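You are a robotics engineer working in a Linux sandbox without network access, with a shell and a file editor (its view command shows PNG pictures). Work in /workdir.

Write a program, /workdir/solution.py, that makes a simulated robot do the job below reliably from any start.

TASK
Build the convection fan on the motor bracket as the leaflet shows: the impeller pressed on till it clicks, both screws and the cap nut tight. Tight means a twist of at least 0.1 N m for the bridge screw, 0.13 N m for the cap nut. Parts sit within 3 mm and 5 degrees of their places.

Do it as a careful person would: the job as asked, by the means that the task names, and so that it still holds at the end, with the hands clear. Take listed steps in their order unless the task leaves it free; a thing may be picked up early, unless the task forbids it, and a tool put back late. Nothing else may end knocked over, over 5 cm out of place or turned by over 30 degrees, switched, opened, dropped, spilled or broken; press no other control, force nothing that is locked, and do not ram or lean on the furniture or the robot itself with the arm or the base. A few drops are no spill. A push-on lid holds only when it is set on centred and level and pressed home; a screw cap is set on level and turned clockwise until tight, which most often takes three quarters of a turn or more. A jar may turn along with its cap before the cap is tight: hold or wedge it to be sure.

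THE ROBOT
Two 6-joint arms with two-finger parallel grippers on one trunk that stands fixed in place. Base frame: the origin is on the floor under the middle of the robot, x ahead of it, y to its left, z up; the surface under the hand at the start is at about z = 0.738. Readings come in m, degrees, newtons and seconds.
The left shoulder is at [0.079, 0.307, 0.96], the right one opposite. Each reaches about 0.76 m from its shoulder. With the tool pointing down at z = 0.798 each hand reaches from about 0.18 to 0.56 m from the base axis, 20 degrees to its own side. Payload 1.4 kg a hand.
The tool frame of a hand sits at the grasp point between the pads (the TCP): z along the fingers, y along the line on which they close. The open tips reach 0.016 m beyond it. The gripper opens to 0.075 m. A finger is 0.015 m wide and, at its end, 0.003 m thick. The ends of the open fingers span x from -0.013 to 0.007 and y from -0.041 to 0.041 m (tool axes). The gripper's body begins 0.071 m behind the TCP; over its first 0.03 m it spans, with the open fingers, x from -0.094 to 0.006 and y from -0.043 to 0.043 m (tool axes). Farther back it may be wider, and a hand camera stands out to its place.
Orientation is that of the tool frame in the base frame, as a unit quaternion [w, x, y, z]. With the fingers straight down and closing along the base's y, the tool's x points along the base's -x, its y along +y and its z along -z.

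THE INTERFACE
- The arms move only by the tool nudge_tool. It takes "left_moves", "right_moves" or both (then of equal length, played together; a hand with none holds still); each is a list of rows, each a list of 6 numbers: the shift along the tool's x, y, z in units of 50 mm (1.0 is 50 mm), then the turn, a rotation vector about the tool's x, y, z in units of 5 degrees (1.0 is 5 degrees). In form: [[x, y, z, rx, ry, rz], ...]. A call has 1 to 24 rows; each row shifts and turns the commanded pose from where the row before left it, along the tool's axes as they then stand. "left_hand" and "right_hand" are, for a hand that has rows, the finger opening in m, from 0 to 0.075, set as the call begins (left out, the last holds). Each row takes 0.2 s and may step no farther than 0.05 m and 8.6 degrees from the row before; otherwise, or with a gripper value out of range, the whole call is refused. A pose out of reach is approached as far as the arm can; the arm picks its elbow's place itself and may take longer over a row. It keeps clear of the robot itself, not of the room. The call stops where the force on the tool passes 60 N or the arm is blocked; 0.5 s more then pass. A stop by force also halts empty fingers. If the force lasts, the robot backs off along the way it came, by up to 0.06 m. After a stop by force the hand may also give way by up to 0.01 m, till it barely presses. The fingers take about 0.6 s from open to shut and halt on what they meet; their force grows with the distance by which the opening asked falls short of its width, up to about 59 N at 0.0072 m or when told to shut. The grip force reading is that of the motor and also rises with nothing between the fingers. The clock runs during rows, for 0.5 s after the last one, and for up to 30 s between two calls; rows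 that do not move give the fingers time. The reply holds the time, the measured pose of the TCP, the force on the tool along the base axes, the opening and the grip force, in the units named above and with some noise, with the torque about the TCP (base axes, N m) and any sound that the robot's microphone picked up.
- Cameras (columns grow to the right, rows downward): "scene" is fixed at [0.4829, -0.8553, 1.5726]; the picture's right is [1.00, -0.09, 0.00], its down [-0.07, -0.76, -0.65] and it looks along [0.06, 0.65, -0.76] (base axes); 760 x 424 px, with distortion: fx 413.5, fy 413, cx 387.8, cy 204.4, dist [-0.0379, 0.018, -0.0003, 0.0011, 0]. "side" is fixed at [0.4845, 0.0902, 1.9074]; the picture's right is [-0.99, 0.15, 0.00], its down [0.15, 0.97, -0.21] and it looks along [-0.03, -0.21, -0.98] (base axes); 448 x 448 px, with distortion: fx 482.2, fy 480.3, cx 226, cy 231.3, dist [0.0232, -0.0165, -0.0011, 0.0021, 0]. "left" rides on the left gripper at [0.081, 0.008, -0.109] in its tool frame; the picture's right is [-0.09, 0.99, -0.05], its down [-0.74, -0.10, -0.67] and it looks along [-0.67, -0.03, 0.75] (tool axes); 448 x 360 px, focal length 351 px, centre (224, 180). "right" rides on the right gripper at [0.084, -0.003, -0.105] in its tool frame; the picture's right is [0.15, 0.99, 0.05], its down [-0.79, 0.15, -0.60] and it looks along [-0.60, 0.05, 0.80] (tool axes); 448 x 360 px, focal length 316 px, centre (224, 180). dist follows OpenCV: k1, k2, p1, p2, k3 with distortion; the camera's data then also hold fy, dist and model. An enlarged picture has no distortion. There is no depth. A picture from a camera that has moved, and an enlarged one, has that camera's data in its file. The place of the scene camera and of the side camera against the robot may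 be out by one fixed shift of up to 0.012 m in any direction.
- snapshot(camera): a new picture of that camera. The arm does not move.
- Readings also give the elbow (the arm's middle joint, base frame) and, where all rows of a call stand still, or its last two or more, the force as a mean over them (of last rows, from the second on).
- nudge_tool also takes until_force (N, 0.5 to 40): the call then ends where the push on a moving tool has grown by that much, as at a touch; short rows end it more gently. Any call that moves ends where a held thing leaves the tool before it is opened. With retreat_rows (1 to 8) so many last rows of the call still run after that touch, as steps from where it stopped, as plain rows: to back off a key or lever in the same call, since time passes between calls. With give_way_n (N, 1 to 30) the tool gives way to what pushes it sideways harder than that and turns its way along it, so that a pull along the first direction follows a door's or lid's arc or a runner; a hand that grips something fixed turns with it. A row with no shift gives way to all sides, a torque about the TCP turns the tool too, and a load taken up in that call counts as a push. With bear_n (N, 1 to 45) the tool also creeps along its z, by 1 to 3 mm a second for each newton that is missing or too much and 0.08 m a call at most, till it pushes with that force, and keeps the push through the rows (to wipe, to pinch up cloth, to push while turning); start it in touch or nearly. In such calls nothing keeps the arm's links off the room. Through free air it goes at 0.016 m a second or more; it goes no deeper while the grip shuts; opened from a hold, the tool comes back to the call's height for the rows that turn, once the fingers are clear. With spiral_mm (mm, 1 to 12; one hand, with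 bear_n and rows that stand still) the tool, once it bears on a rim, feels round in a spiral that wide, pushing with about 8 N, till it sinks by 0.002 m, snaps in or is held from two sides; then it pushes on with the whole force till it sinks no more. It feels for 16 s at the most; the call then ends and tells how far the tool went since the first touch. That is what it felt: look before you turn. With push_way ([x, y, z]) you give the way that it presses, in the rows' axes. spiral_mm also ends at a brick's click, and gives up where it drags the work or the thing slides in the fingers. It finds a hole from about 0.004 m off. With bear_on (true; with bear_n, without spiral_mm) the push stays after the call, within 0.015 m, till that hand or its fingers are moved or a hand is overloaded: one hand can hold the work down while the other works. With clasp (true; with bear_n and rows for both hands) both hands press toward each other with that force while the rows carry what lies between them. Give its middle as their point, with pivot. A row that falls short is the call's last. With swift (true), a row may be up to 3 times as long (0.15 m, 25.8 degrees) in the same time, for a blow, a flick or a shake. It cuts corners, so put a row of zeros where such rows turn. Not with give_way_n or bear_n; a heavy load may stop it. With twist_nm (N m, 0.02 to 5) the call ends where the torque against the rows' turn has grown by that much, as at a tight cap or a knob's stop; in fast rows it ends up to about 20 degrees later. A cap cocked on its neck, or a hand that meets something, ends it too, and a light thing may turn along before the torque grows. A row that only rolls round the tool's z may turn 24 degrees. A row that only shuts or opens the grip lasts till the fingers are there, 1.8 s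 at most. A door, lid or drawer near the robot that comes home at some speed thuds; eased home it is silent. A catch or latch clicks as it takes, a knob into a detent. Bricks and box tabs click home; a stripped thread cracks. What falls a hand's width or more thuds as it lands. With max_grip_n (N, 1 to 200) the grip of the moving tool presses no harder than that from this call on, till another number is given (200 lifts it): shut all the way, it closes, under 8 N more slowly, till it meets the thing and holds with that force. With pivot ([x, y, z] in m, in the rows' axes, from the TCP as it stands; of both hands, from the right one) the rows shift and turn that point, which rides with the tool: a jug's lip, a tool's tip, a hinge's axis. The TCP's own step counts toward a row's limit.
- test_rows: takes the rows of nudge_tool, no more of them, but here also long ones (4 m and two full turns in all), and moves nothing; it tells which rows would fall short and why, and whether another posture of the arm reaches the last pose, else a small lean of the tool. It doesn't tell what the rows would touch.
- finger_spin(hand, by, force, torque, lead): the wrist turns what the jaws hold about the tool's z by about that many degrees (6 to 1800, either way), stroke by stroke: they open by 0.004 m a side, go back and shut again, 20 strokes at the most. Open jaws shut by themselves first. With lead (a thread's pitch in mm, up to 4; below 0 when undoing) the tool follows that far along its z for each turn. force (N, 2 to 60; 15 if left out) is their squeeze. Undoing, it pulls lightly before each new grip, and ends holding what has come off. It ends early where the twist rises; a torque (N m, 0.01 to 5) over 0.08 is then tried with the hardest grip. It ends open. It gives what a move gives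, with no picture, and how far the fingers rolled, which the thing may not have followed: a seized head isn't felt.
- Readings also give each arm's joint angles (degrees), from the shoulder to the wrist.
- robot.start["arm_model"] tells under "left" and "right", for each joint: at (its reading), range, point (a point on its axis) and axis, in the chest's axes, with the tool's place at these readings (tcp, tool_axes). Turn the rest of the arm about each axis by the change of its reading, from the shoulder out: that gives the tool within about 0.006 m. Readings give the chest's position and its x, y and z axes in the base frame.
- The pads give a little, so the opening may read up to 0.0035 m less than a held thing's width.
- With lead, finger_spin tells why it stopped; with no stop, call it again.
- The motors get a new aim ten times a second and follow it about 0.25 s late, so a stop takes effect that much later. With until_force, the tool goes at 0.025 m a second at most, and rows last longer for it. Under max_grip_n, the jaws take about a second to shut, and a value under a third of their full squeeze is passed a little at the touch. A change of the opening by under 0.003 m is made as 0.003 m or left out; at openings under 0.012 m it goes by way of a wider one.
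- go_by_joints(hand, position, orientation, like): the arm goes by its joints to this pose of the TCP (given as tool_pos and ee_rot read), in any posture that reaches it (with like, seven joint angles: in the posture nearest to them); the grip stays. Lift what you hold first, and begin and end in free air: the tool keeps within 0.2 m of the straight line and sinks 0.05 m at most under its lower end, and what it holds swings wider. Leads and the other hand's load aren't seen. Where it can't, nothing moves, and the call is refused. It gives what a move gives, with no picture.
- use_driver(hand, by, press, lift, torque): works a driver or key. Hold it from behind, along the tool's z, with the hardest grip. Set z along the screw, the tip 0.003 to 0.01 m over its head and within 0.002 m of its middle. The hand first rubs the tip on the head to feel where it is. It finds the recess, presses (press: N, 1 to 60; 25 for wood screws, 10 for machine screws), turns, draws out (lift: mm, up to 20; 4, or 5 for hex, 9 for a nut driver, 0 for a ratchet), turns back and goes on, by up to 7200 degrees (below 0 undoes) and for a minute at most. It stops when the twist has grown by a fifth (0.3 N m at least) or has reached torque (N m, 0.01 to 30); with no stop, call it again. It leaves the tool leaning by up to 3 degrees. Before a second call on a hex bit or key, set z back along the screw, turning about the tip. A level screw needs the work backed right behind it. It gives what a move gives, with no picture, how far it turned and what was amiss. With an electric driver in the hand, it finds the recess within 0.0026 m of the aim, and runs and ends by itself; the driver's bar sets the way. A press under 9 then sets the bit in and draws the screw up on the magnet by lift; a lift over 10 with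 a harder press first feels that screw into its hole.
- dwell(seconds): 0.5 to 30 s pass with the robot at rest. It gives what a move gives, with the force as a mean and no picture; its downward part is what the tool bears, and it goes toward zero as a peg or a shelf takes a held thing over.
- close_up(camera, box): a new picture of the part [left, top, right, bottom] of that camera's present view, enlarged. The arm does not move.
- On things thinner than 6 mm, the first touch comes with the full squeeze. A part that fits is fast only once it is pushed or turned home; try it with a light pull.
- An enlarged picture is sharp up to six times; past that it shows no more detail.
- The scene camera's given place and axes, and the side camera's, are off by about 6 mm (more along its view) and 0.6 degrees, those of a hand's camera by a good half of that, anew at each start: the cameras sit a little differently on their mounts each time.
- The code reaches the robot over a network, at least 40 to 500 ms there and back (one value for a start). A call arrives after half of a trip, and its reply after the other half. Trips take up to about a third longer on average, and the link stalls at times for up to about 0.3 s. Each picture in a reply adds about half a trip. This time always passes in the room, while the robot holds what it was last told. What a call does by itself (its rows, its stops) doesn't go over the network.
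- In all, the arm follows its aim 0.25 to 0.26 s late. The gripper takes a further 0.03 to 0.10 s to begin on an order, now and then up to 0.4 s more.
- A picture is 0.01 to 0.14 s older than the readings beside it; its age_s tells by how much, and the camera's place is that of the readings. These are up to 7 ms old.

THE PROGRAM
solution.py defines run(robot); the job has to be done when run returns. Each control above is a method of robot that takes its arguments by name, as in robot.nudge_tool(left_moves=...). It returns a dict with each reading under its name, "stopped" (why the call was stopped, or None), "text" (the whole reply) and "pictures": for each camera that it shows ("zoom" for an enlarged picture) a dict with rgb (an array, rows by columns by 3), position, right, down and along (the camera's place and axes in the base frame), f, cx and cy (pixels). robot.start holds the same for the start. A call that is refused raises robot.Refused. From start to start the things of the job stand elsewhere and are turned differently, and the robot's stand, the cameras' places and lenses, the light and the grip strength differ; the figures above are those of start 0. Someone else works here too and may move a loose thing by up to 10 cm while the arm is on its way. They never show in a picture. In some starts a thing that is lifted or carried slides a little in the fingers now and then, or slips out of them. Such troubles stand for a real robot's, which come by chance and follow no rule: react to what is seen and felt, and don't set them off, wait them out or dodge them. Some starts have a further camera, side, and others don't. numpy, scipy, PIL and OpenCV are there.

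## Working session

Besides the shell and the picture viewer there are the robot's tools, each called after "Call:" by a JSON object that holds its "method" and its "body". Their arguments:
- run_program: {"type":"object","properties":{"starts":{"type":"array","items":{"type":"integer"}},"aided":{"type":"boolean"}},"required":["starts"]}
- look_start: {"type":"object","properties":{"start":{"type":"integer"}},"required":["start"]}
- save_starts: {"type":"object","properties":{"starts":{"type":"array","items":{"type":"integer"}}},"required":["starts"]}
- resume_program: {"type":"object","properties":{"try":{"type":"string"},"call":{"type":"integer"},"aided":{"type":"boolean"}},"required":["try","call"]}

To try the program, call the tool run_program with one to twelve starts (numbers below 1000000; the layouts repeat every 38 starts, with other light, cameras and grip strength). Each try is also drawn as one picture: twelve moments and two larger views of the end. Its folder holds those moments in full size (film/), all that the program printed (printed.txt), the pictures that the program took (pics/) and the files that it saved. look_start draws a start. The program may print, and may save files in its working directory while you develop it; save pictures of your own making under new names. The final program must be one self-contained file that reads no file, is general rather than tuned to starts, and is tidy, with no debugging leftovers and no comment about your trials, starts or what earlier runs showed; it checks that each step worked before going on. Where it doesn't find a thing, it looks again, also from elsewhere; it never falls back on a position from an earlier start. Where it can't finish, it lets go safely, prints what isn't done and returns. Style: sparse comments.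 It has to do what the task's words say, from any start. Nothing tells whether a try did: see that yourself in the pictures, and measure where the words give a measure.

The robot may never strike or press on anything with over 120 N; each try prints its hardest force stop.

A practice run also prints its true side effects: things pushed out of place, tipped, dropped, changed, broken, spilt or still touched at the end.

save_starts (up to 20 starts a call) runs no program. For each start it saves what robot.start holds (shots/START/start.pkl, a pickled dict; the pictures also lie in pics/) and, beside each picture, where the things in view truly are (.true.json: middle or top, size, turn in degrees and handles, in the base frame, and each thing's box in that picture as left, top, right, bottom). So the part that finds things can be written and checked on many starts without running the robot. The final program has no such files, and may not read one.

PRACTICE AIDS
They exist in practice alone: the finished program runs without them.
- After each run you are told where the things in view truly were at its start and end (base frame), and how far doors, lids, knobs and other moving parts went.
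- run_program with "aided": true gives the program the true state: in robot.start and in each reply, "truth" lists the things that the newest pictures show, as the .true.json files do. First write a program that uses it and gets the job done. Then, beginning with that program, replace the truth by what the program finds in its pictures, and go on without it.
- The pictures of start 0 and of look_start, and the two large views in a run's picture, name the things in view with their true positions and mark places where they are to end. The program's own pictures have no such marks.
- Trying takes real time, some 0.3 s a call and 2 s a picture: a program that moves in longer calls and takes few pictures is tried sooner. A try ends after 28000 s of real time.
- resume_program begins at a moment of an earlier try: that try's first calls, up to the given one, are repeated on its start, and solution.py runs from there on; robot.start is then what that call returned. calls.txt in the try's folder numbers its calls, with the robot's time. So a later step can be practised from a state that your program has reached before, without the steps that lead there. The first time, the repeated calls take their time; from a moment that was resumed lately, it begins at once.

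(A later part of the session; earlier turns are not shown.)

```bash
cd /workdir && cat src/f_arm.py src/g_world.py
```

```text
# ---------------------------------------------------------------- arms

STILL = [0.0] * 6
ROW = np.repeat([0.05, 5 * DEG], 3)
WOBBLE = deviations(0.7, 0.7, 0.15, 0.15)
SAG = np.array([0, 0.4, 0.1, 1.3, 1.4, 0]) * DEG
LASH = np.array([0.13, 0.06, 0.02, 0.04, 0.1, 0.06]) * DEG
RATTLE = np.array([0.08, 0.04, 0.03, 0.04, 0.06, 0.04]) * DEG
STIFFNESS = np.array([80, 80, 80, 10, 10, 10])
FRICTION = np.array([0.42, 0, 0, 0.72, 0.72, 0.72]) * DEG
LOADED_FRICTION = np.array([0, 1.1, 1.0, 1.2, 1.2, 0]) * DEG
UNEVEN = np.array([0.06, 0.13, 0.18, 0.14, 0.08, 0.08, 0.04, 0.08, 0.1, 0.1, 0.06, 0.06]) * DEG


def camera_pose(picture):
    U, _, V = np.linalg.svd(np.array([picture['right'], picture['down'], picture['along']], float).T)
    return pose(picture['position'], U @ V)


class Drag(Belief):
    """Learns how far the command has to run ahead of each joint, against friction and the weight in the hand."""

    def __init__(self):
        super().__init__()
        self.lasting, self.local, self.weight = self.add(UNEVEN + 0.03 * DEG), self.add(UNEVEN), self.add([0])

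    def lead(self, load, lever, way):
        bias, band = (self.x[self.lasting] + self.x[self.local]).reshape(2, 6)
        return bias + way * (band + FRICTION + LOADED_FRICTION * abs(load)) + self.x[self.weight] * lever / STIFFNESS

    def carry(self, weight):
        self.fade(self.weight, 0, (0.3 * weight) ** 2)
        self.x[self.weight] = weight


class Arm:
    """Moves one arm by its joints, makes up for their friction and tells where the tool truly is."""

    def __init__(self, robot, side, belief):
        self.robot, self.side, self.belief, self.drag = robot, side, belief, Drag()
        self.mirror = 1 if side == 'right' else -1
        model = robot.start['arm_model'][side]
        self.base = np.array(model['point'][0]) * [1, 1, 0] + robot.start['chest position']
        self.q, self.play, self.held, self.hold = self.angles(model['at']), np.zeros(6), None, None
        self.offset = belief.add(np.array([0.5, 0.7, 0.6, 3, 2.5, 2.5]) * DEG)
        self.sag = belief.add(np.array([0, 0.3, 0.4, 0.5, 0.8, 0.1]) * DEG)
        self.stand = belief.add(deviations(14, 12, 0.8, 0.1))
        self.wobble, self.rattle = belief.add(WOBBLE), belief.add(RATTLE)
        trimmed = pose(self.base + [0.35, 0, -0.08], hand_axes(0))
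        self.settle(inverse(trimmed, self.base))
        belief.learn(lambda: (self.pose() - trimmed)[:3, 3], self.slots(), np.eye(3) / (2.5 * MM) ** 2)
        self.read(robot.start)
        self.aim, self.heard = forward(self.q, self.base), ''
        tool = pose(robot.start[side + '_tool_pos'], (np.array(model['tool_axes']) @ robot.start['chest axes']).T)
        self.mount = twist(untwist(inv(tool) @ camera_pose(robot.start['pictures'][side])))
        self.camera = Frame(belief, self, self.mount, deviations(2.5, 3, 0.4, 0.4))
        eye = self.mount[:3, 3] / MM
        cube = apply(pose(eye, self.mount[:3, :3]), list(itertools.product((-12, 12), (-12, 12), (-24, 0))))
        boom = [(x, eye[1] + y, eye[2] + z) for x in (-20, eye[0]) for y in (-8, 8) for z in (-16, -3)]
        self.hulls = HAND_HULLS + [Hull(cube), Hull(boom)]
        self.corners = np.vstack([hull.corners for hull in self.hulls])

    def angles(self, j):
        return np.array([self.mirror * j[0], j[1], j[3] - 90, j[4], self.mirror * (j[5] - 90), self.mirror * j[6]]) * DEG

    def read(self, reply):
        self.reply = reply
        q = self.angles(reply[self.side + '_joint angles'])
        T = forward(q, self.base)
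        R = Rotation.from_quat(np.roll(reply[self.side + '_ee_rot'], -1)).as_matrix()
        miss = untwist(pose(reply[self.side + '_tool_pos'] - T[:3, 3], R @ T[:3, :3].T))
        weight = np.array([17, 17, 17, 1, 1, 1])
        J = jacobian(q, self.base) * weight[:, None]
        self.settle(q + solve(J.T @ J + np.eye(6), J.T @ (miss * weight)))
        self.width = reply[self.side + '_grip_width']

    def settle(self, q):
        step, self.q = q - self.q, q
        self.play = np.clip(self.play + np.where(abs(step) > 0.1 * DEG, step / (0.1 * DEG), 0), -1, 1)
        self.load = self.loads(q)[0]
        keep = np.exp(-abs(step).max() / (40 * DEG))
        self.belief.fade(self.wobble, keep, np.diag(WOBBLE ** 2) * (1 - keep ** 2))
        self.drag.fade(self.drag.local, keep, np.diag(UNEVEN ** 2) * (1 - keep ** 2))
        self.shake(np.exp(-abs(step).max() / (3 * DEG)))

    def shake(self, keep=0.0, size=1.0):
        self.belief.fade(self.rattle, keep, np.diag((size * RATTLE) ** 2) * (1 - keep ** 2))

    def loads(self, q):
        """How heavily gravity loads each joint, and the joints' levers to the fingertips."""
        places, axes, T = chain(q, self.base)
        arms = apply(T, [(-0.04, 0, -0.12), (0, 0, 0.012)])[:, None] - places
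        hand, tips = axes[:, 0] * arms[..., 1] - axes[:, 1] * arms[..., 0]
        return -(hand + tips * self.drag.x[self.drag.weight] / 16) / 0.3, tips

    def error(self, load):
        return self.belief.x[self.offset] + self.belief.x[self.rattle] - LASH * self.play + (self.belief.x[self.sag] + SAG) * load

    def root(self):
        x = self.belief.x[self.stand]
        return pose(self.base + x[:3], rot(x[3:]))

    def pose(self, q=None):
        q = self.q + self.error(self.load) if q is None else q + self.error(self.loads(q)[0])
        return self.root() @ forward(q, np.zeros(3)) @ twist(self.belief.x[self.wobble])

    def slots(self):
        return self.offset + self.sag + self.stand + self.wobble + self.rattle

    def joints(self, T):
        """The joint readings at which the tool is truly at T."""
        q = inverse(inv(self.root()) @ T @ twist(-self.belief.x[self.wobble]), np.zeros(3))
        return q - self.error(self.loads(q - self.belief.x[self.offset])[0])

    def command(self, q, way=0, push=0):
        """The joint command under which joints that move this way arrive at q, with that push downward."""
        load, lever = self.loads(q)
        lead = self.drag.lead(load, lever, way) - push * lever / STIFFNESS
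        return np.clip(q + lead, LOWEST - 1.5 * DEG, HIGHEST + 2 * DEG)

    def rows_to(self, q):
        start, goal = self.aim, forward(q, self.base)
        x = untwist(inv(start) @ goal)
        rows, n = [], int(max(norm(x[:3]) / 0.048, norm(x[3:]) / (8.3 * DEG))) + 1
        for k in range(n):
            row = untwist(inv(self.aim) @ between(start, goal, (k + 1) / n))
            self.aim = self.aim @ twist(row)
            rows.append((row / ROW).tolist())
        return rows

    def send(self, rows, opening=None, **options):
        """Plays rows. Tells whether they ran to their end; a stop that was not asked for is trouble."""
        if opening is not None:
            options[self.side + '_hand'] = float(np.clip(opening, 0, 0.075))
        for k in range(0, len(rows), 24):
            reply = self.robot.nudge_tool(**{self.side + '_moves': rows[k:k + 24]}, **options)
            options.pop(self.side + '_hand', None)
            self.read(reply)
            self.heard += ' '.join(line for line in reply['text'].split('\n') if 'sound' in line)
            if reply['stopped'] or 'out of reach' in reply['text']:
                self.relax()
                if 'until_force' in options or 'twist_nm' in options:
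                    return False
                raise Trouble(f'the {self.side} arm was stopped: {reply["stopped"] or "out of reach"}')
        return True

    def follow(self, route, opening=None, rest=1, free=True, push=0, **options):
        """Goes through a list of joint readings, a row or more for each."""
        rows, last, way, run = [], self.q, np.zeros(6), np.zeros(6)
        least = (0.1 if len(route) > 1 else 0.02) * DEG
        for k, q in enumerate(route):
            ahead = route[min(k + 1, len(route) - 1)] - last
            ahead = np.where(abs(ahead) > 0.2 * DEG, ahead, route[-1] - last)
            turned = np.where(abs(ahead) > least, np.sign(ahead), way)
            run = np.where(turned == way, run, 0) + abs(q - last)
            way = turned
            if k == 0:
                rows += self.rows_to(self.command(last, 0.8 * way))
            command = self.command(q + LASH * (way - self.play) * abs(way), way, push)
            rows += self.rows_to(command)
            last = q
        ended = self.send(rows + [STILL] * rest, opening, **options)
        if ended and free and rest:
            loads = self.loads(last)
            self.drag.learn(lambda: self.drag.lead(*loads, way) - command + self.q, list(range(len(self.drag.x))),
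                            np.diag((run > (0.7 * DEG if len(route) > 1 else least)) / (0.14 * DEG) ** 2))
        return ended

    def trim(self, point, goal, tolerance, yaw=None, lower=True, tries=8):
        """Brings a point of the tool to the goal by wrist and shoulder; without `lower`, all but the shoulder's part."""
        for _ in range(tries):
            T, J, step = self.pose(), jacobian(self.q, self.base, point), np.zeros(6)
            miss = np.append(goal - apply(T, point), 0 if yaw is None else wrap(yaw - bearing(T[:3, 1])))
            step[[1, 3, 4, 5]] = solve(np.vstack([J[:3], np.eye(6)[5] if yaw is None else J[5]])[:, [1, 3, 4, 5]], miss)
            rates = J[:3] if lower else J[:2] - np.outer(J[:2, 1], J[2] / J[2, 1])
            effect = abs(step) * (norm(rates, axis=0) + (yaw is not None) * 0.026 * abs(J[5]))
            say('  trim', effect[[1, 3, 4, 5]] * np.sign(step[[1, 3, 4, 5]]) / MM)
            if effect.max() < tolerance:
                break
            self.follow([np.clip(self.q + step * (effect >= tolerance), LOWEST, HIGHEST)])

    def downward(self, point):
        """The shoulder's turn that lowers a point of the tool by a metre, and the way that the point goes with it."""
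        way = jacobian(self.q, self.base, point)[:3, 1]
        return np.eye(6)[1] / -way[2], way / -way[2]

    def rise(self, height, step):
        line = self.line(self.pose(), pose(UP * height) @ self.pose(), step)
        self.follow([np.clip(q, LOWEST, HIGHEST) for q in line])

    def line(self, start, goal, step=0.02):
        x = untwist(inv(start) @ goal)
        n = int(max(norm(x[:3]) / step, norm(x[3:]) / (6 * DEG))) + 1
        return [self.joints(between(start, goal, (k + 1) / n)) for k in range(n)]

    def go(self, goal, step=0.01, **options):
        route = self.line(self.pose(), goal, step)
        if min(map(slack, route)) < min(slack(self.q), 0) - 1.5 * DEG:
            raise Trouble(f'the {self.side} arm cannot reach that far')
        self.follow(route, **options)

    def relax(self):
        """Takes all strain off the joints where they stand, and makes the commanded pose known again."""
        self.aim = forward(self.command(self.q), self.base)
        turn = np.roll(Rotation.from_matrix(self.aim[:3, :3]).as_quat(), 1)
        try:
            self.read(self.robot.go_by_joints(hand=self.side, position=self.aim[:3, 3].tolist(),
                                              orientation=turn.tolist()))
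        except self.robot.Refused:
            self.aim = forward(self.q, self.base)

    def grip(self, opening, force=200, wait=2):
        self.send([STILL] * wait, opening, max_grip_n=force)

    def balls(self, q):
        """Centres and radii of balls round the arm's links, and then round the hand."""
        places, _, T = chain(q, self.base)
        links = [places[k] + share * (places[k + 1] - places[k]) for k in (1, 2) for share in (0.25, 0.5, 0.75, 1)]
        hand = apply(T, [(-0.045, 0, -0.1), self.mount[:3, 3], (-0.02, 0, -0.025)])
        return np.vstack([links, places[4], hand]), np.array([55, 55, 55, 60, 60, 55, 50, 50, 50, 70, 35, 55]) * MM

    def distance(self, points, width):
        """How far points in the tool's frame are from the fingers, and from the rest of the hand."""
        folded = points.copy()
        folded[:, 1] = abs(points[:, 1]) - width / 2
        return (np.min([hull.distance(folded) for hull in FINGER_HULLS], 0),
                np.min([hull.distance(points) for hull in self.hulls], 0))

    def hides(self, eye, points, own):
        hidden = np.zeros(len(points), bool)
        if not own:
            rays = points - eye
            for centre, radius in list(zip(*self.balls(self.q)))[:-3]:
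                share = (rays @ (centre - eye) / (rays ** 2).sum(1)).clip(0, 1)
                hidden |= norm(eye + share[:, None] * rays - centre, axis=1) < radius
        T = inv(self.pose())
        eye, points = apply(T, eye), apply(T, points)
        hidden |= covered(HAND_HULLS if own else self.hulls, eye, points, 3 * MM)
        shift = np.array([0, self.width / 2, 0])
        for flip in ([1, 1, 1], [1, -1, 1]):
            hidden |= covered(FINGER_HULLS, eye * flip - shift, points * flip - shift, (0.2 if own else 1.5) * MM)
        return hidden


# ---------------------------------------------------------------- the bench

class Bench:
    """The cameras, the arms and the things, and the ways to measure where they are."""

    def __init__(self, robot):
        self.robot, self.belief, self.things = robot, Belief(), []
        self.top = Frame(self.belief, None, pose(UP * 0.738), deviations(0, 8, 0.05, 0))
        self.arms = [Arm(robot, side, self.belief) for side in ('left', 'right')]
        self.lenses = robot.start['pictures']
        self.cameras = {arm.side: arm.camera for arm in self.arms}
        self.clutter = np.zeros((0, 3))
        self.fixed = [name for name in self.lenses if name not in self.cameras]
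        for name in self.fixed:
            self.cameras[name] = Frame(self.belief, None, camera_pose(self.lenses[name]), deviations(8, 11, 0.6, 0.6))

    def level(self):
        return self.top.place()[2]

    def add(self, kind, T, errors, shapes=None):
        thing = Thing(kind, shapes or DRAWINGS[kind], self.belief, self.top, inv(self.top.pose()) @ T, np.zeros(6))
        thing.loosen(thing.doubt(errors, pivot=thing.middle * [1, 1, thing.kind == 'screw']))
        self.things.append(thing)
        return thing

    def shoot(self, camera, box=None):
        if box is None:
            picture = self.robot.snapshot(camera=camera)['pictures'][camera]
        else:
            picture = self.robot.close_up(camera=camera, box=[int(round(b)) for b in box])['pictures']['zoom']
        for arm in self.arms:
            if arm.side == camera:
                axes = (camera_pose(picture) @ inv(arm.mount))[:3, :3]
                arm.q = inverse(pose(picture['position'] - axes @ arm.mount[:3, 3], axes), arm.base)
        return View(picture, self.cameras[camera])

    def zoom(self, camera, point, radius):
        """An enlarged picture of a ball round the point, or None if that is out of sight."""
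        lens = self.lenses[camera]
        size, p = np.array(np.shape(lens['rgb'])[1::-1]), apply(inv(self.cameras[camera].pose()), point)
        u = p[:2] / max(p[2], 1e-3)
        u = u * (1 + lens.get('dist', [0])[0] * min(u @ u, 1)) * lens['f'] + [lens['cx'], lens['cy']]
        if (u < 0).any() or (u > size).any():
            return None
        half = size / 2 * np.clip(2 * radius / p[2] * lens['f'] / size.min(), 1 / 6, 1)
        if half[0] > 0.45 * size[0]:
            return self.shoot(camera)
        u = np.clip(u, half, size - half)
        return self.shoot(camera, np.concatenate([u - half, u + half]))

    def hider(self, view, *ignored):
        """A test for whether points in the camera's frame are hidden by the hands or by other things."""
        C = view.frame.pose()
        others = [(thing, inv(thing.pose()) @ C) for thing in self.things if thing not in ignored]

        def hidden(points):
            out = np.zeros(len(points), bool)
            rays = points / norm(points, axis=1)[:, None]
            for thing, T in others:
                middle = apply(inv(T), thing.middle)
                if (middle @ middle - (rays @ middle) ** 2).min() < (thing.size + 2 * MM) ** 2:
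                    out |= covered(thing.shapes, T[:3, 3], apply(T, points - rays * 0.8 * MM), 0.3 * MM)
            for arm in self.arms:
                out |= arm.hides(C[:3, 3], apply(C, points), arm.camera is view.frame)
            return out
        return hidden

    def take(self, view, frame, fit):
        slots = sorted(set(view.frame.slots()) ^ set(frame.slots()))
        self.belief.learn(lambda: untwist(inv(view.frame.pose() @ fit.T) @ frame.pose()), slots, fit.info, fit.pull)

    def compare(self, view, thing, doubt=0, turn=0):
        T, spread_ = self.belief.relation(view.frame, thing)
        if T[2, 3] < 0.03:
            return None
        guesses = []
        for M in thing.turns(turn):
            R = np.kron(np.eye(2), M[:3, :3])
            guesses.append((T @ M, R.T @ spread_ @ R + doubt))
        return match(view, thing.shapes, guesses, self.hider(view, thing))

    def measure(self, view, thing, doubt=None, least=0.45, turn=0):
        """Looks for a thing at its expected place, or shifted and turned, and learns from it. Tells if it is there."""
        if view is None:
            return False
        fit = self.compare(view, thing)
        if doubt is not None and (fit is None or fit.score < 0.8 or fit.strain > 20):
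            shifted = self.compare(view, thing, doubt, turn)
            if shifted and shifted.good(least) and not (fit and fit.good(shifted.score - 0.07) and fit.strain < 25):
                thing.loosen(doubt)
                thing.T, fit = inv(thing.parent.pose()) @ view.frame.pose() @ shifted.expected, shifted
        if fit and fit.good(least):
            self.take(view, thing, fit)
            return True
        return False

    def measure_fingers(self, arm, view):
        guess = self.belief.relation(view.frame, arm)
        fit = match(view, finger_lines(arm.width), [guess], lambda points: np.zeros(len(points), bool))
        if fit and fit.score > 0.5:
            self.take(view, arm, fit)
```

```bash
cd /workdir && cat src/h_space.py src/i_plan.py
```

```text
# ---------------------------------------------------------------- free space

FAR = 0.025


def body_distance(points, base):
    shelf = np.maximum(points[:, 0] - 0.18, points[:, 2] - 0.86)
    return np.minimum(shelf, norm(points[:, :2] - base[:2], axis=1) - 0.09)


def awkwardness(q):
    room = slack(q) / DEG
    return np.inf if room < 3 else 0.15 * max(0, 9 - room) + 0.15 * q[5] ** 2 + 0.8 * q[4] ** 2


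def tightness(room, wanted=6 * MM):
    return np.inf if room < 1.2 * MM else 6 * max(0, 1 - room / wanted) ** 2


class Space:
    """What an arm has to keep clear of."""

    def __init__(self, bench, arm, without=(), extra=()):
        self.arm, self.level = arm, bench.level()
        things = [thing for thing in bench.things if thing not in without and thing is not arm.held]
        self.points = np.vstack([bench.clutter, *extra] + [apply(thing.pose(), thing.skin) for thing in things])
        self.tree = cKDTree(self.points)

    def near(self, T, floor=-np.inf):
        """The points near the hand and above a floor, in the tool's frame."""
        p = apply(inv(T), self.points)
        return p[(abs(p - (0, 0, -0.09)) < (0.145, 0.09, 0.135)).all(1) & (self.points[:, 2] > floor)]

    def hand_room(self, T, width, floor=-np.inf):
        corners = apply(T, self.arm.corners)
        return np.concatenate([*self.arm.distance(self.near(T, floor), width), corners[:, 2] - self.level - 3 * MM,
                               body_distance(corners, self.arm.base), [FAR]]).min()

    def link_room(self, q):
        centres, radii = self.arm.balls(q)
        return (np.minimum(self.tree.query(centres, distance_upper_bound=0.1)[0], centres[:, 2] - self.level) - radii)[:-3].min()

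    def room(self, q, width):
        T = self.arm.pose(q)
        tips = apply(T, [(0, width / 2, 0.016), (0, -width / 2, 0.016)])
        room = min(self.hand_room(T, width), self.link_room(q), tips[:, 2].min() - self.level)
        if self.arm.held:
            load = apply(T @ self.arm.held.local(), self.arm.held.skin[::1 + len(self.arm.held.skin) // 250])
            room = min(room, self.tree.query(load, distance_upper_bound=FAR)[0].min(),
                       load[:, 2].min() - self.level, body_distance(load, self.arm.base).min())
        return room

    def raised(self, q, height):
        T = forward(q, self.arm.base)
        if height <= T[2, 3]:
            return q
        T[2, 3] = height
        return np.clip(inverse(T, self.arm.base), LOWEST + 3 * DEG, HIGHEST - 3 * DEG)

    def detours(self, start, goal):
        yield []
        low = min(forward(q, self.arm.base)[2, 3] for q in (start, goal))
        for rise in (0.03, 0.06, 0.09, 0.12, 0.15, 0.19, 0.24):
            yield [self.raised(start, low + rise), self.raised(goal, low + rise)]
        for height, rise in itertools.product((0.2, 0.28), (0.05, 0.12, 0.2)):
            hub = inverse(pose([0.3, 0, self.level + height], hand_axes(0, 15 * DEG)), self.arm.base * UP)
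            hubs = [np.concatenate([q[:1], hub[1:5], q[5:] / 2]) for q in (start, goal)]
            yield [self.raised(start, low + rise), *hubs, self.raised(goal, low + rise)]

    def steps(self, stops):
        route = []
        for a, b in zip(stops, stops[1:]):
            x = untwist(inv(forward(a, self.arm.base)) @ forward(b, self.arm.base))
            n = int(np.ceil(max(norm(x[:3]) / 0.028, norm(x[3:]) / (7 * DEG), abs(b - a).max() / (8 * DEG)) - 1e-6))
            route += [a + (b - a) * (k + 1) / n for k in range(n)]
        before = ([stops[0]] * 2 + route)[-2]
        return route[:-1] + [before + (stops[-1] - before) * share for share in (0.6, 0.9, 1)]

    def route(self, goal, width):
        """Joint readings that lead to the goal by the lowest way that has room."""
        ends = [(self.arm.pose(q)[:3, 3], self.room(q, width)) for q in (self.arm.q, goal)]
        least = min(4 * MM, min(room for _, room in ends) - 2 * MM)
        best, best_lack = None, np.inf
        for detour in self.detours(self.arm.q, goal):
            route, lack = self.steps([self.arm.q, *detour, goal]), 0
            for q in route:
                place, room = self.arm.pose(q)[:3, 3], self.room(q, width)
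                wanted = min(0.02, *(end_room - 2 * MM + 0.2 * norm(place - end) for end, end_room in ends))
                lack = max(lack, wanted - room) if room > least else np.inf
                if lack >= best_lack - MM:
                    break
            else:
                best, best_lack = route, lack
            if best_lack < MM:
                break
        if best is None:
            raise Trouble(f'the {self.arm.side} arm finds no free way')
        return best


# ---------------------------------------------------------------- planning

PAD, TIP = UP * 10.5 * MM, UP * 16.3 * MM
TILTS = np.array([-32, -25, -18, -9, 0, 8, 16, 24, 32, 39, 45, 50]) * DEG
TURNS = np.arange(24) * 15 * DEG
RELEASE = 7 * MM


def upright(T):
    return T[2, 2] > 0.9


def closing_ways(kind, T):
    """The bearings along which the jaws can close on a part."""
    if kind in ('stator', 'bridge'):
        return bearing(T[:3, 1]) + TURNS[::12] if abs(T[2, 1]) < 0.3 else []
    if abs(T[2, 2]) < 0.9:
        return bearing(T[:3, 2]) + TURNS[6::12]
    return yaw_of(T) + (TURNS[::4] if kind == 'disc' else TURNS)


class Hold:
    """One way for an arm to take a thing that stands at T."""

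    def __init__(self, space, thing, T, grip, way, tilt):
        x, z, width, floor, cost = grip
        self.space, self.arm, self.thing, self.tilt, self.width = space, space.arm, thing, tilt, width * MM
        self.spot = np.array([x, 0, z]) * MM
        pad = apply(T, self.spot)
        depth = 5.8 * MM * (np.cos(tilt) + abs(np.sin(tilt)))
        pad[2] = max(pad[2], (T[2, 3] if upright(T) else space.level) + (floor + 2.5) * MM + depth)
        self.floor = pad[2] - depth - 0.8 * MM
        self.tool = pose(pad, hand_axes(way - np.pi / 2, tilt)) @ pose(-PAD)
        self.grip = inv(T) @ self.tool
        self.key = (self.arm.side, grip, tilt, np.sign(self.grip[1, 1]) * (SYMMETRY.get(thing.kind, 0) > 3),
                    round(self.grip[2, 2], 2), round(way - yaw_of(T), 2) * (thing.kind == 'bracket'))
        self.cost = cost + 0.5 * (tilt / (45 * DEG)) ** 2
        self.checked, self.room, self.opening, self.back = False, 0, None, None

    def check(self):
        """Adds what reach and room cost, and settles the opening and the way in."""
        if not self.checked:
            self.checked = True
            q = self.arm.joints(self.tool)
            self.cost += awkwardness(q)
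            if self.cost < np.inf:
                self.room = min(self.clearance(), self.space.link_room(q))
                self.cost += tightness(self.room)
        return self.cost

    def clearance(self):
        own = apply(inv(self.grip), self.thing.skin)
        wide = own[(abs(own[:, 1]) > self.width / 2 + 0.7 * MM) & (apply(self.tool, own)[:, 2] > self.floor)]
        room = min(self.space.hand_room(self.tool, self.width, self.floor), self.arm.distance(own, 0)[1].min() + 2 * MM)
        if room < MM:
            return room
        points = np.vstack([wide, self.space.near(self.tool, self.floor)])
        gaps = np.array([2.5, 4, 6, 9]) * MM
        rooms = np.minimum.accumulate([self.arm.distance(points, self.width + 2 * gap)[0].min(initial=FAR) for gap in gaps])
        best = np.minimum(rooms, gaps).argmax()
        self.opening = self.width + 2 * gaps[best]
        ways = []
        for back in (-self.tool[:3, 2], (UP - self.tool[:3, 2]) / 2, UP):
            if slack(self.arm.joints(pose(back * 0.045) @ self.tool)) > DEG:
                ways.append((min(self.space.hand_room(pose(back * d) @ self.tool, self.opening, self.floor)
                                 for d in (0.008, 0.018, 0.03, 0.045)), back))
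                if ways[-1][0] > min(rooms[best], 6 * MM):
                    break
        way_room, self.back = max(ways, key=lambda way: way[0], default=(0, None))
        return min(room, rooms[best], gaps[best] + MM, way_room)


class Target:
    """Poses at any of which a thing is to end, coming down from `rise` above; it may be let go `short` of them."""

    def __init__(self, poses, rise, tilt_cost, short=0.0):
        self.poses, self.rise, self.tilt_cost, self.short, self.costs = poses, rise, tilt_cost, short, {}

    def best(self, space, grip, width):
        """The cost, the pose and the height of release that suit a thing held in this way."""
        tilt = angle_between((self.poses[0] @ grip)[:3, 2], -UP)
        best, options = (np.inf, None, 0), []
        for T in self.poses if self.tilt_cost(tilt) < np.inf else []:
            cost = awkwardness(space.arm.joints(pose(UP * self.rise) @ T @ grip))
            if cost < np.inf:
                options.append(((cost + awkwardness(space.arm.joints(T @ grip))) / 2 + self.tilt_cost(tilt), T))
        for cost, T in sorted(options, key=lambda option: option[0]):
            room = space.link_room(space.arm.joints(T @ grip))
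            heights = [*np.arange(self.rise, self.short, -0.015), *np.linspace(self.short, 0, int(self.short / 0.003) + 1)]
            for height in heights:
                tool = pose(UP * height) @ T @ grip
                if cost + tightness(room, 4 * MM) >= best[0]:
                    break
                floor = apply(tool, [(-0.005, 0, 0.0163), (0.006, 0, 0.0163)])[:, 2].min() + MM
                room = min(room, space.hand_room(tool, width, floor), space.hand_room(tool, width + RELEASE, floor))
                total = cost + tightness(room, 4 * MM) + 100 * height
                if height <= self.short and total < best[0]:
                    best = total, T, height
        return best

    def cost(self, hold, space):
        if hold.key not in self.costs:
            self.costs[hold.key] = self.best(space, hold.grip, hold.width)[0]
        return self.costs[hold.key]


class Plan:
    """Works out how to take one thing and where to put it."""

    def __init__(self, bench, thing, without=(), extra=()):
        self.bench, self.thing = bench, thing
        self.spaces = {arm: Space(bench, arm, (thing, *without), extra) for arm in bench.arms}

    def holds(self, T):
        holds = []
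        for arm, space in self.spaces.items():
            reach = norm((T[:3, 3] - arm.base)[:2])
            for way, tilt in itertools.product(closing_ways(self.thing.kind, T), TILTS):
                roll = wrap(way - np.pi / 2 - bearing(T[:3, 3] - arm.base))
                if abs(roll) < 125 * DEG and reach < 0.57 + 0.3 * np.sin(tilt) * np.cos(roll) - 0.04 * np.cos(roll):
                    for grip in GRIPS[self.thing.kind]:
                        holds.append(Hold(space, self.thing, T, grip, way, tilt))
                        holds[-1].cost += 0.1 * roll ** 2
        return sorted(holds, key=lambda hold: hold.cost)

    def direct(self, T, target=None, limit=np.inf):
        """The cheapest hold that takes the thing from T to the target, with its cost."""
        best = None
        onward = [(hold, target.cost(hold, hold.space) if target else 0) for hold in self.holds(T)]
        for hold, cost in sorted(onward, key=lambda pair: pair[0].cost + pair[1]):
            if hold.cost + cost + 0.15 >= limit:
                break
            if hold.check() + cost < limit:
                best, limit = hold, hold.cost + cost
        return (limit, best) if best else (np.inf, None)

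    def resting(self):
        """The attitudes in which the thing may be laid down, the best first."""
        if self.thing.kind == 'screw':
            return [LYING_SCREW]
        return [np.eye(4)]

    def spots(self, builder, keep_clear):
        """Free places on the bench, the handiest first, each with a cost."""
        space, level = self.spaces[builder], self.bench.level()
        grid = np.array(list(itertools.product(np.arange(0.26, 0.68, 0.01), np.arange(-0.6, 0.6, 0.01))))
        radius = norm(apply(self.resting()[0], self.thing.skin - self.thing.middle)[:, :2], axis=1).max()
        room = cKDTree(np.vstack([space.points, *keep_clear])[:, :2]).query(grid)[0] - radius
        edge = self.bench.inland(grid) - radius
        cost = (15 * np.maximum(abs(norm(grid - builder.base[:2], axis=1) - 0.37) - 0.05, 0)
                + 50 * np.maximum(0.04 - room, 0) + 30 * np.maximum(0.03 - edge, 0)
                + 2 * norm(grid - self.thing.place()[:2], axis=1))
        cost[(room < 0.008) | (edge < 0.003)] = np.inf
        while cost.min() < np.inf:
            k = cost.argmin()
            yield cost[k], np.append(grid[k], level)
            cost[norm(grid - grid[k], axis=1) < 0.035] = np.inf

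    def halfway(self, holds, target, builder, keep_clear=()):
        """The cheapest hold and resting pose from which the thing gets on to the target, with the whole cost."""
        best, tried = (np.inf, None, None), 0
        for spot_cost, spot in itertools.islice(self.spots(builder, keep_clear), 150):
            if tried >= 8 or spot_cost + holds[0].cost > best[0]:
                break
            attitude = self.resting()[0]
            poses = [yawed(turn, spot) @ pose(-apply(attitude, self.thing.middle) * [1, 1, 0]) @ attitude for turn in TURNS]
            alike = SYMMETRY.get(self.thing.kind, 0) < 3 and upright(attitude)
            reached = False
            for group in [poses] if alike else [[T] for T in poses[::2]]:
                down = Target(group, 0.03, lambda tilt: 0)
                cost, hold = min(((hold.cost + down.cost(hold, hold.space) + spot_cost, hold) for hold in holds),
                                 key=lambda pair: pair[0])
                reached |= cost < np.inf
                if cost < best[0]:
                    T = down.best(hold.space, hold.grip, hold.width)[1]
                    if T is not None:
                        cost += min(self.direct(T, target, best[0] - cost)[0], 12 + 3 * spot_cost)
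                        if cost < best[0]:
                            best = cost, hold, T
            tried += reached
        return best

    def some_holds(self):
        """A few good and unlike holds for the thing as it stands."""
        chosen = []
        for hold in sorted(self.holds(self.thing.pose()), key=Hold.check):
            like = [other for other in chosen if other.arm is hold.arm]
            if hold.cost < np.inf and len(like) < 5 and all(
                    norm(untwist(inv(other.tool) @ hold.tool)[3:]) > 22 * DEG for other in like):
                chosen.append(hold)
        return chosen
```

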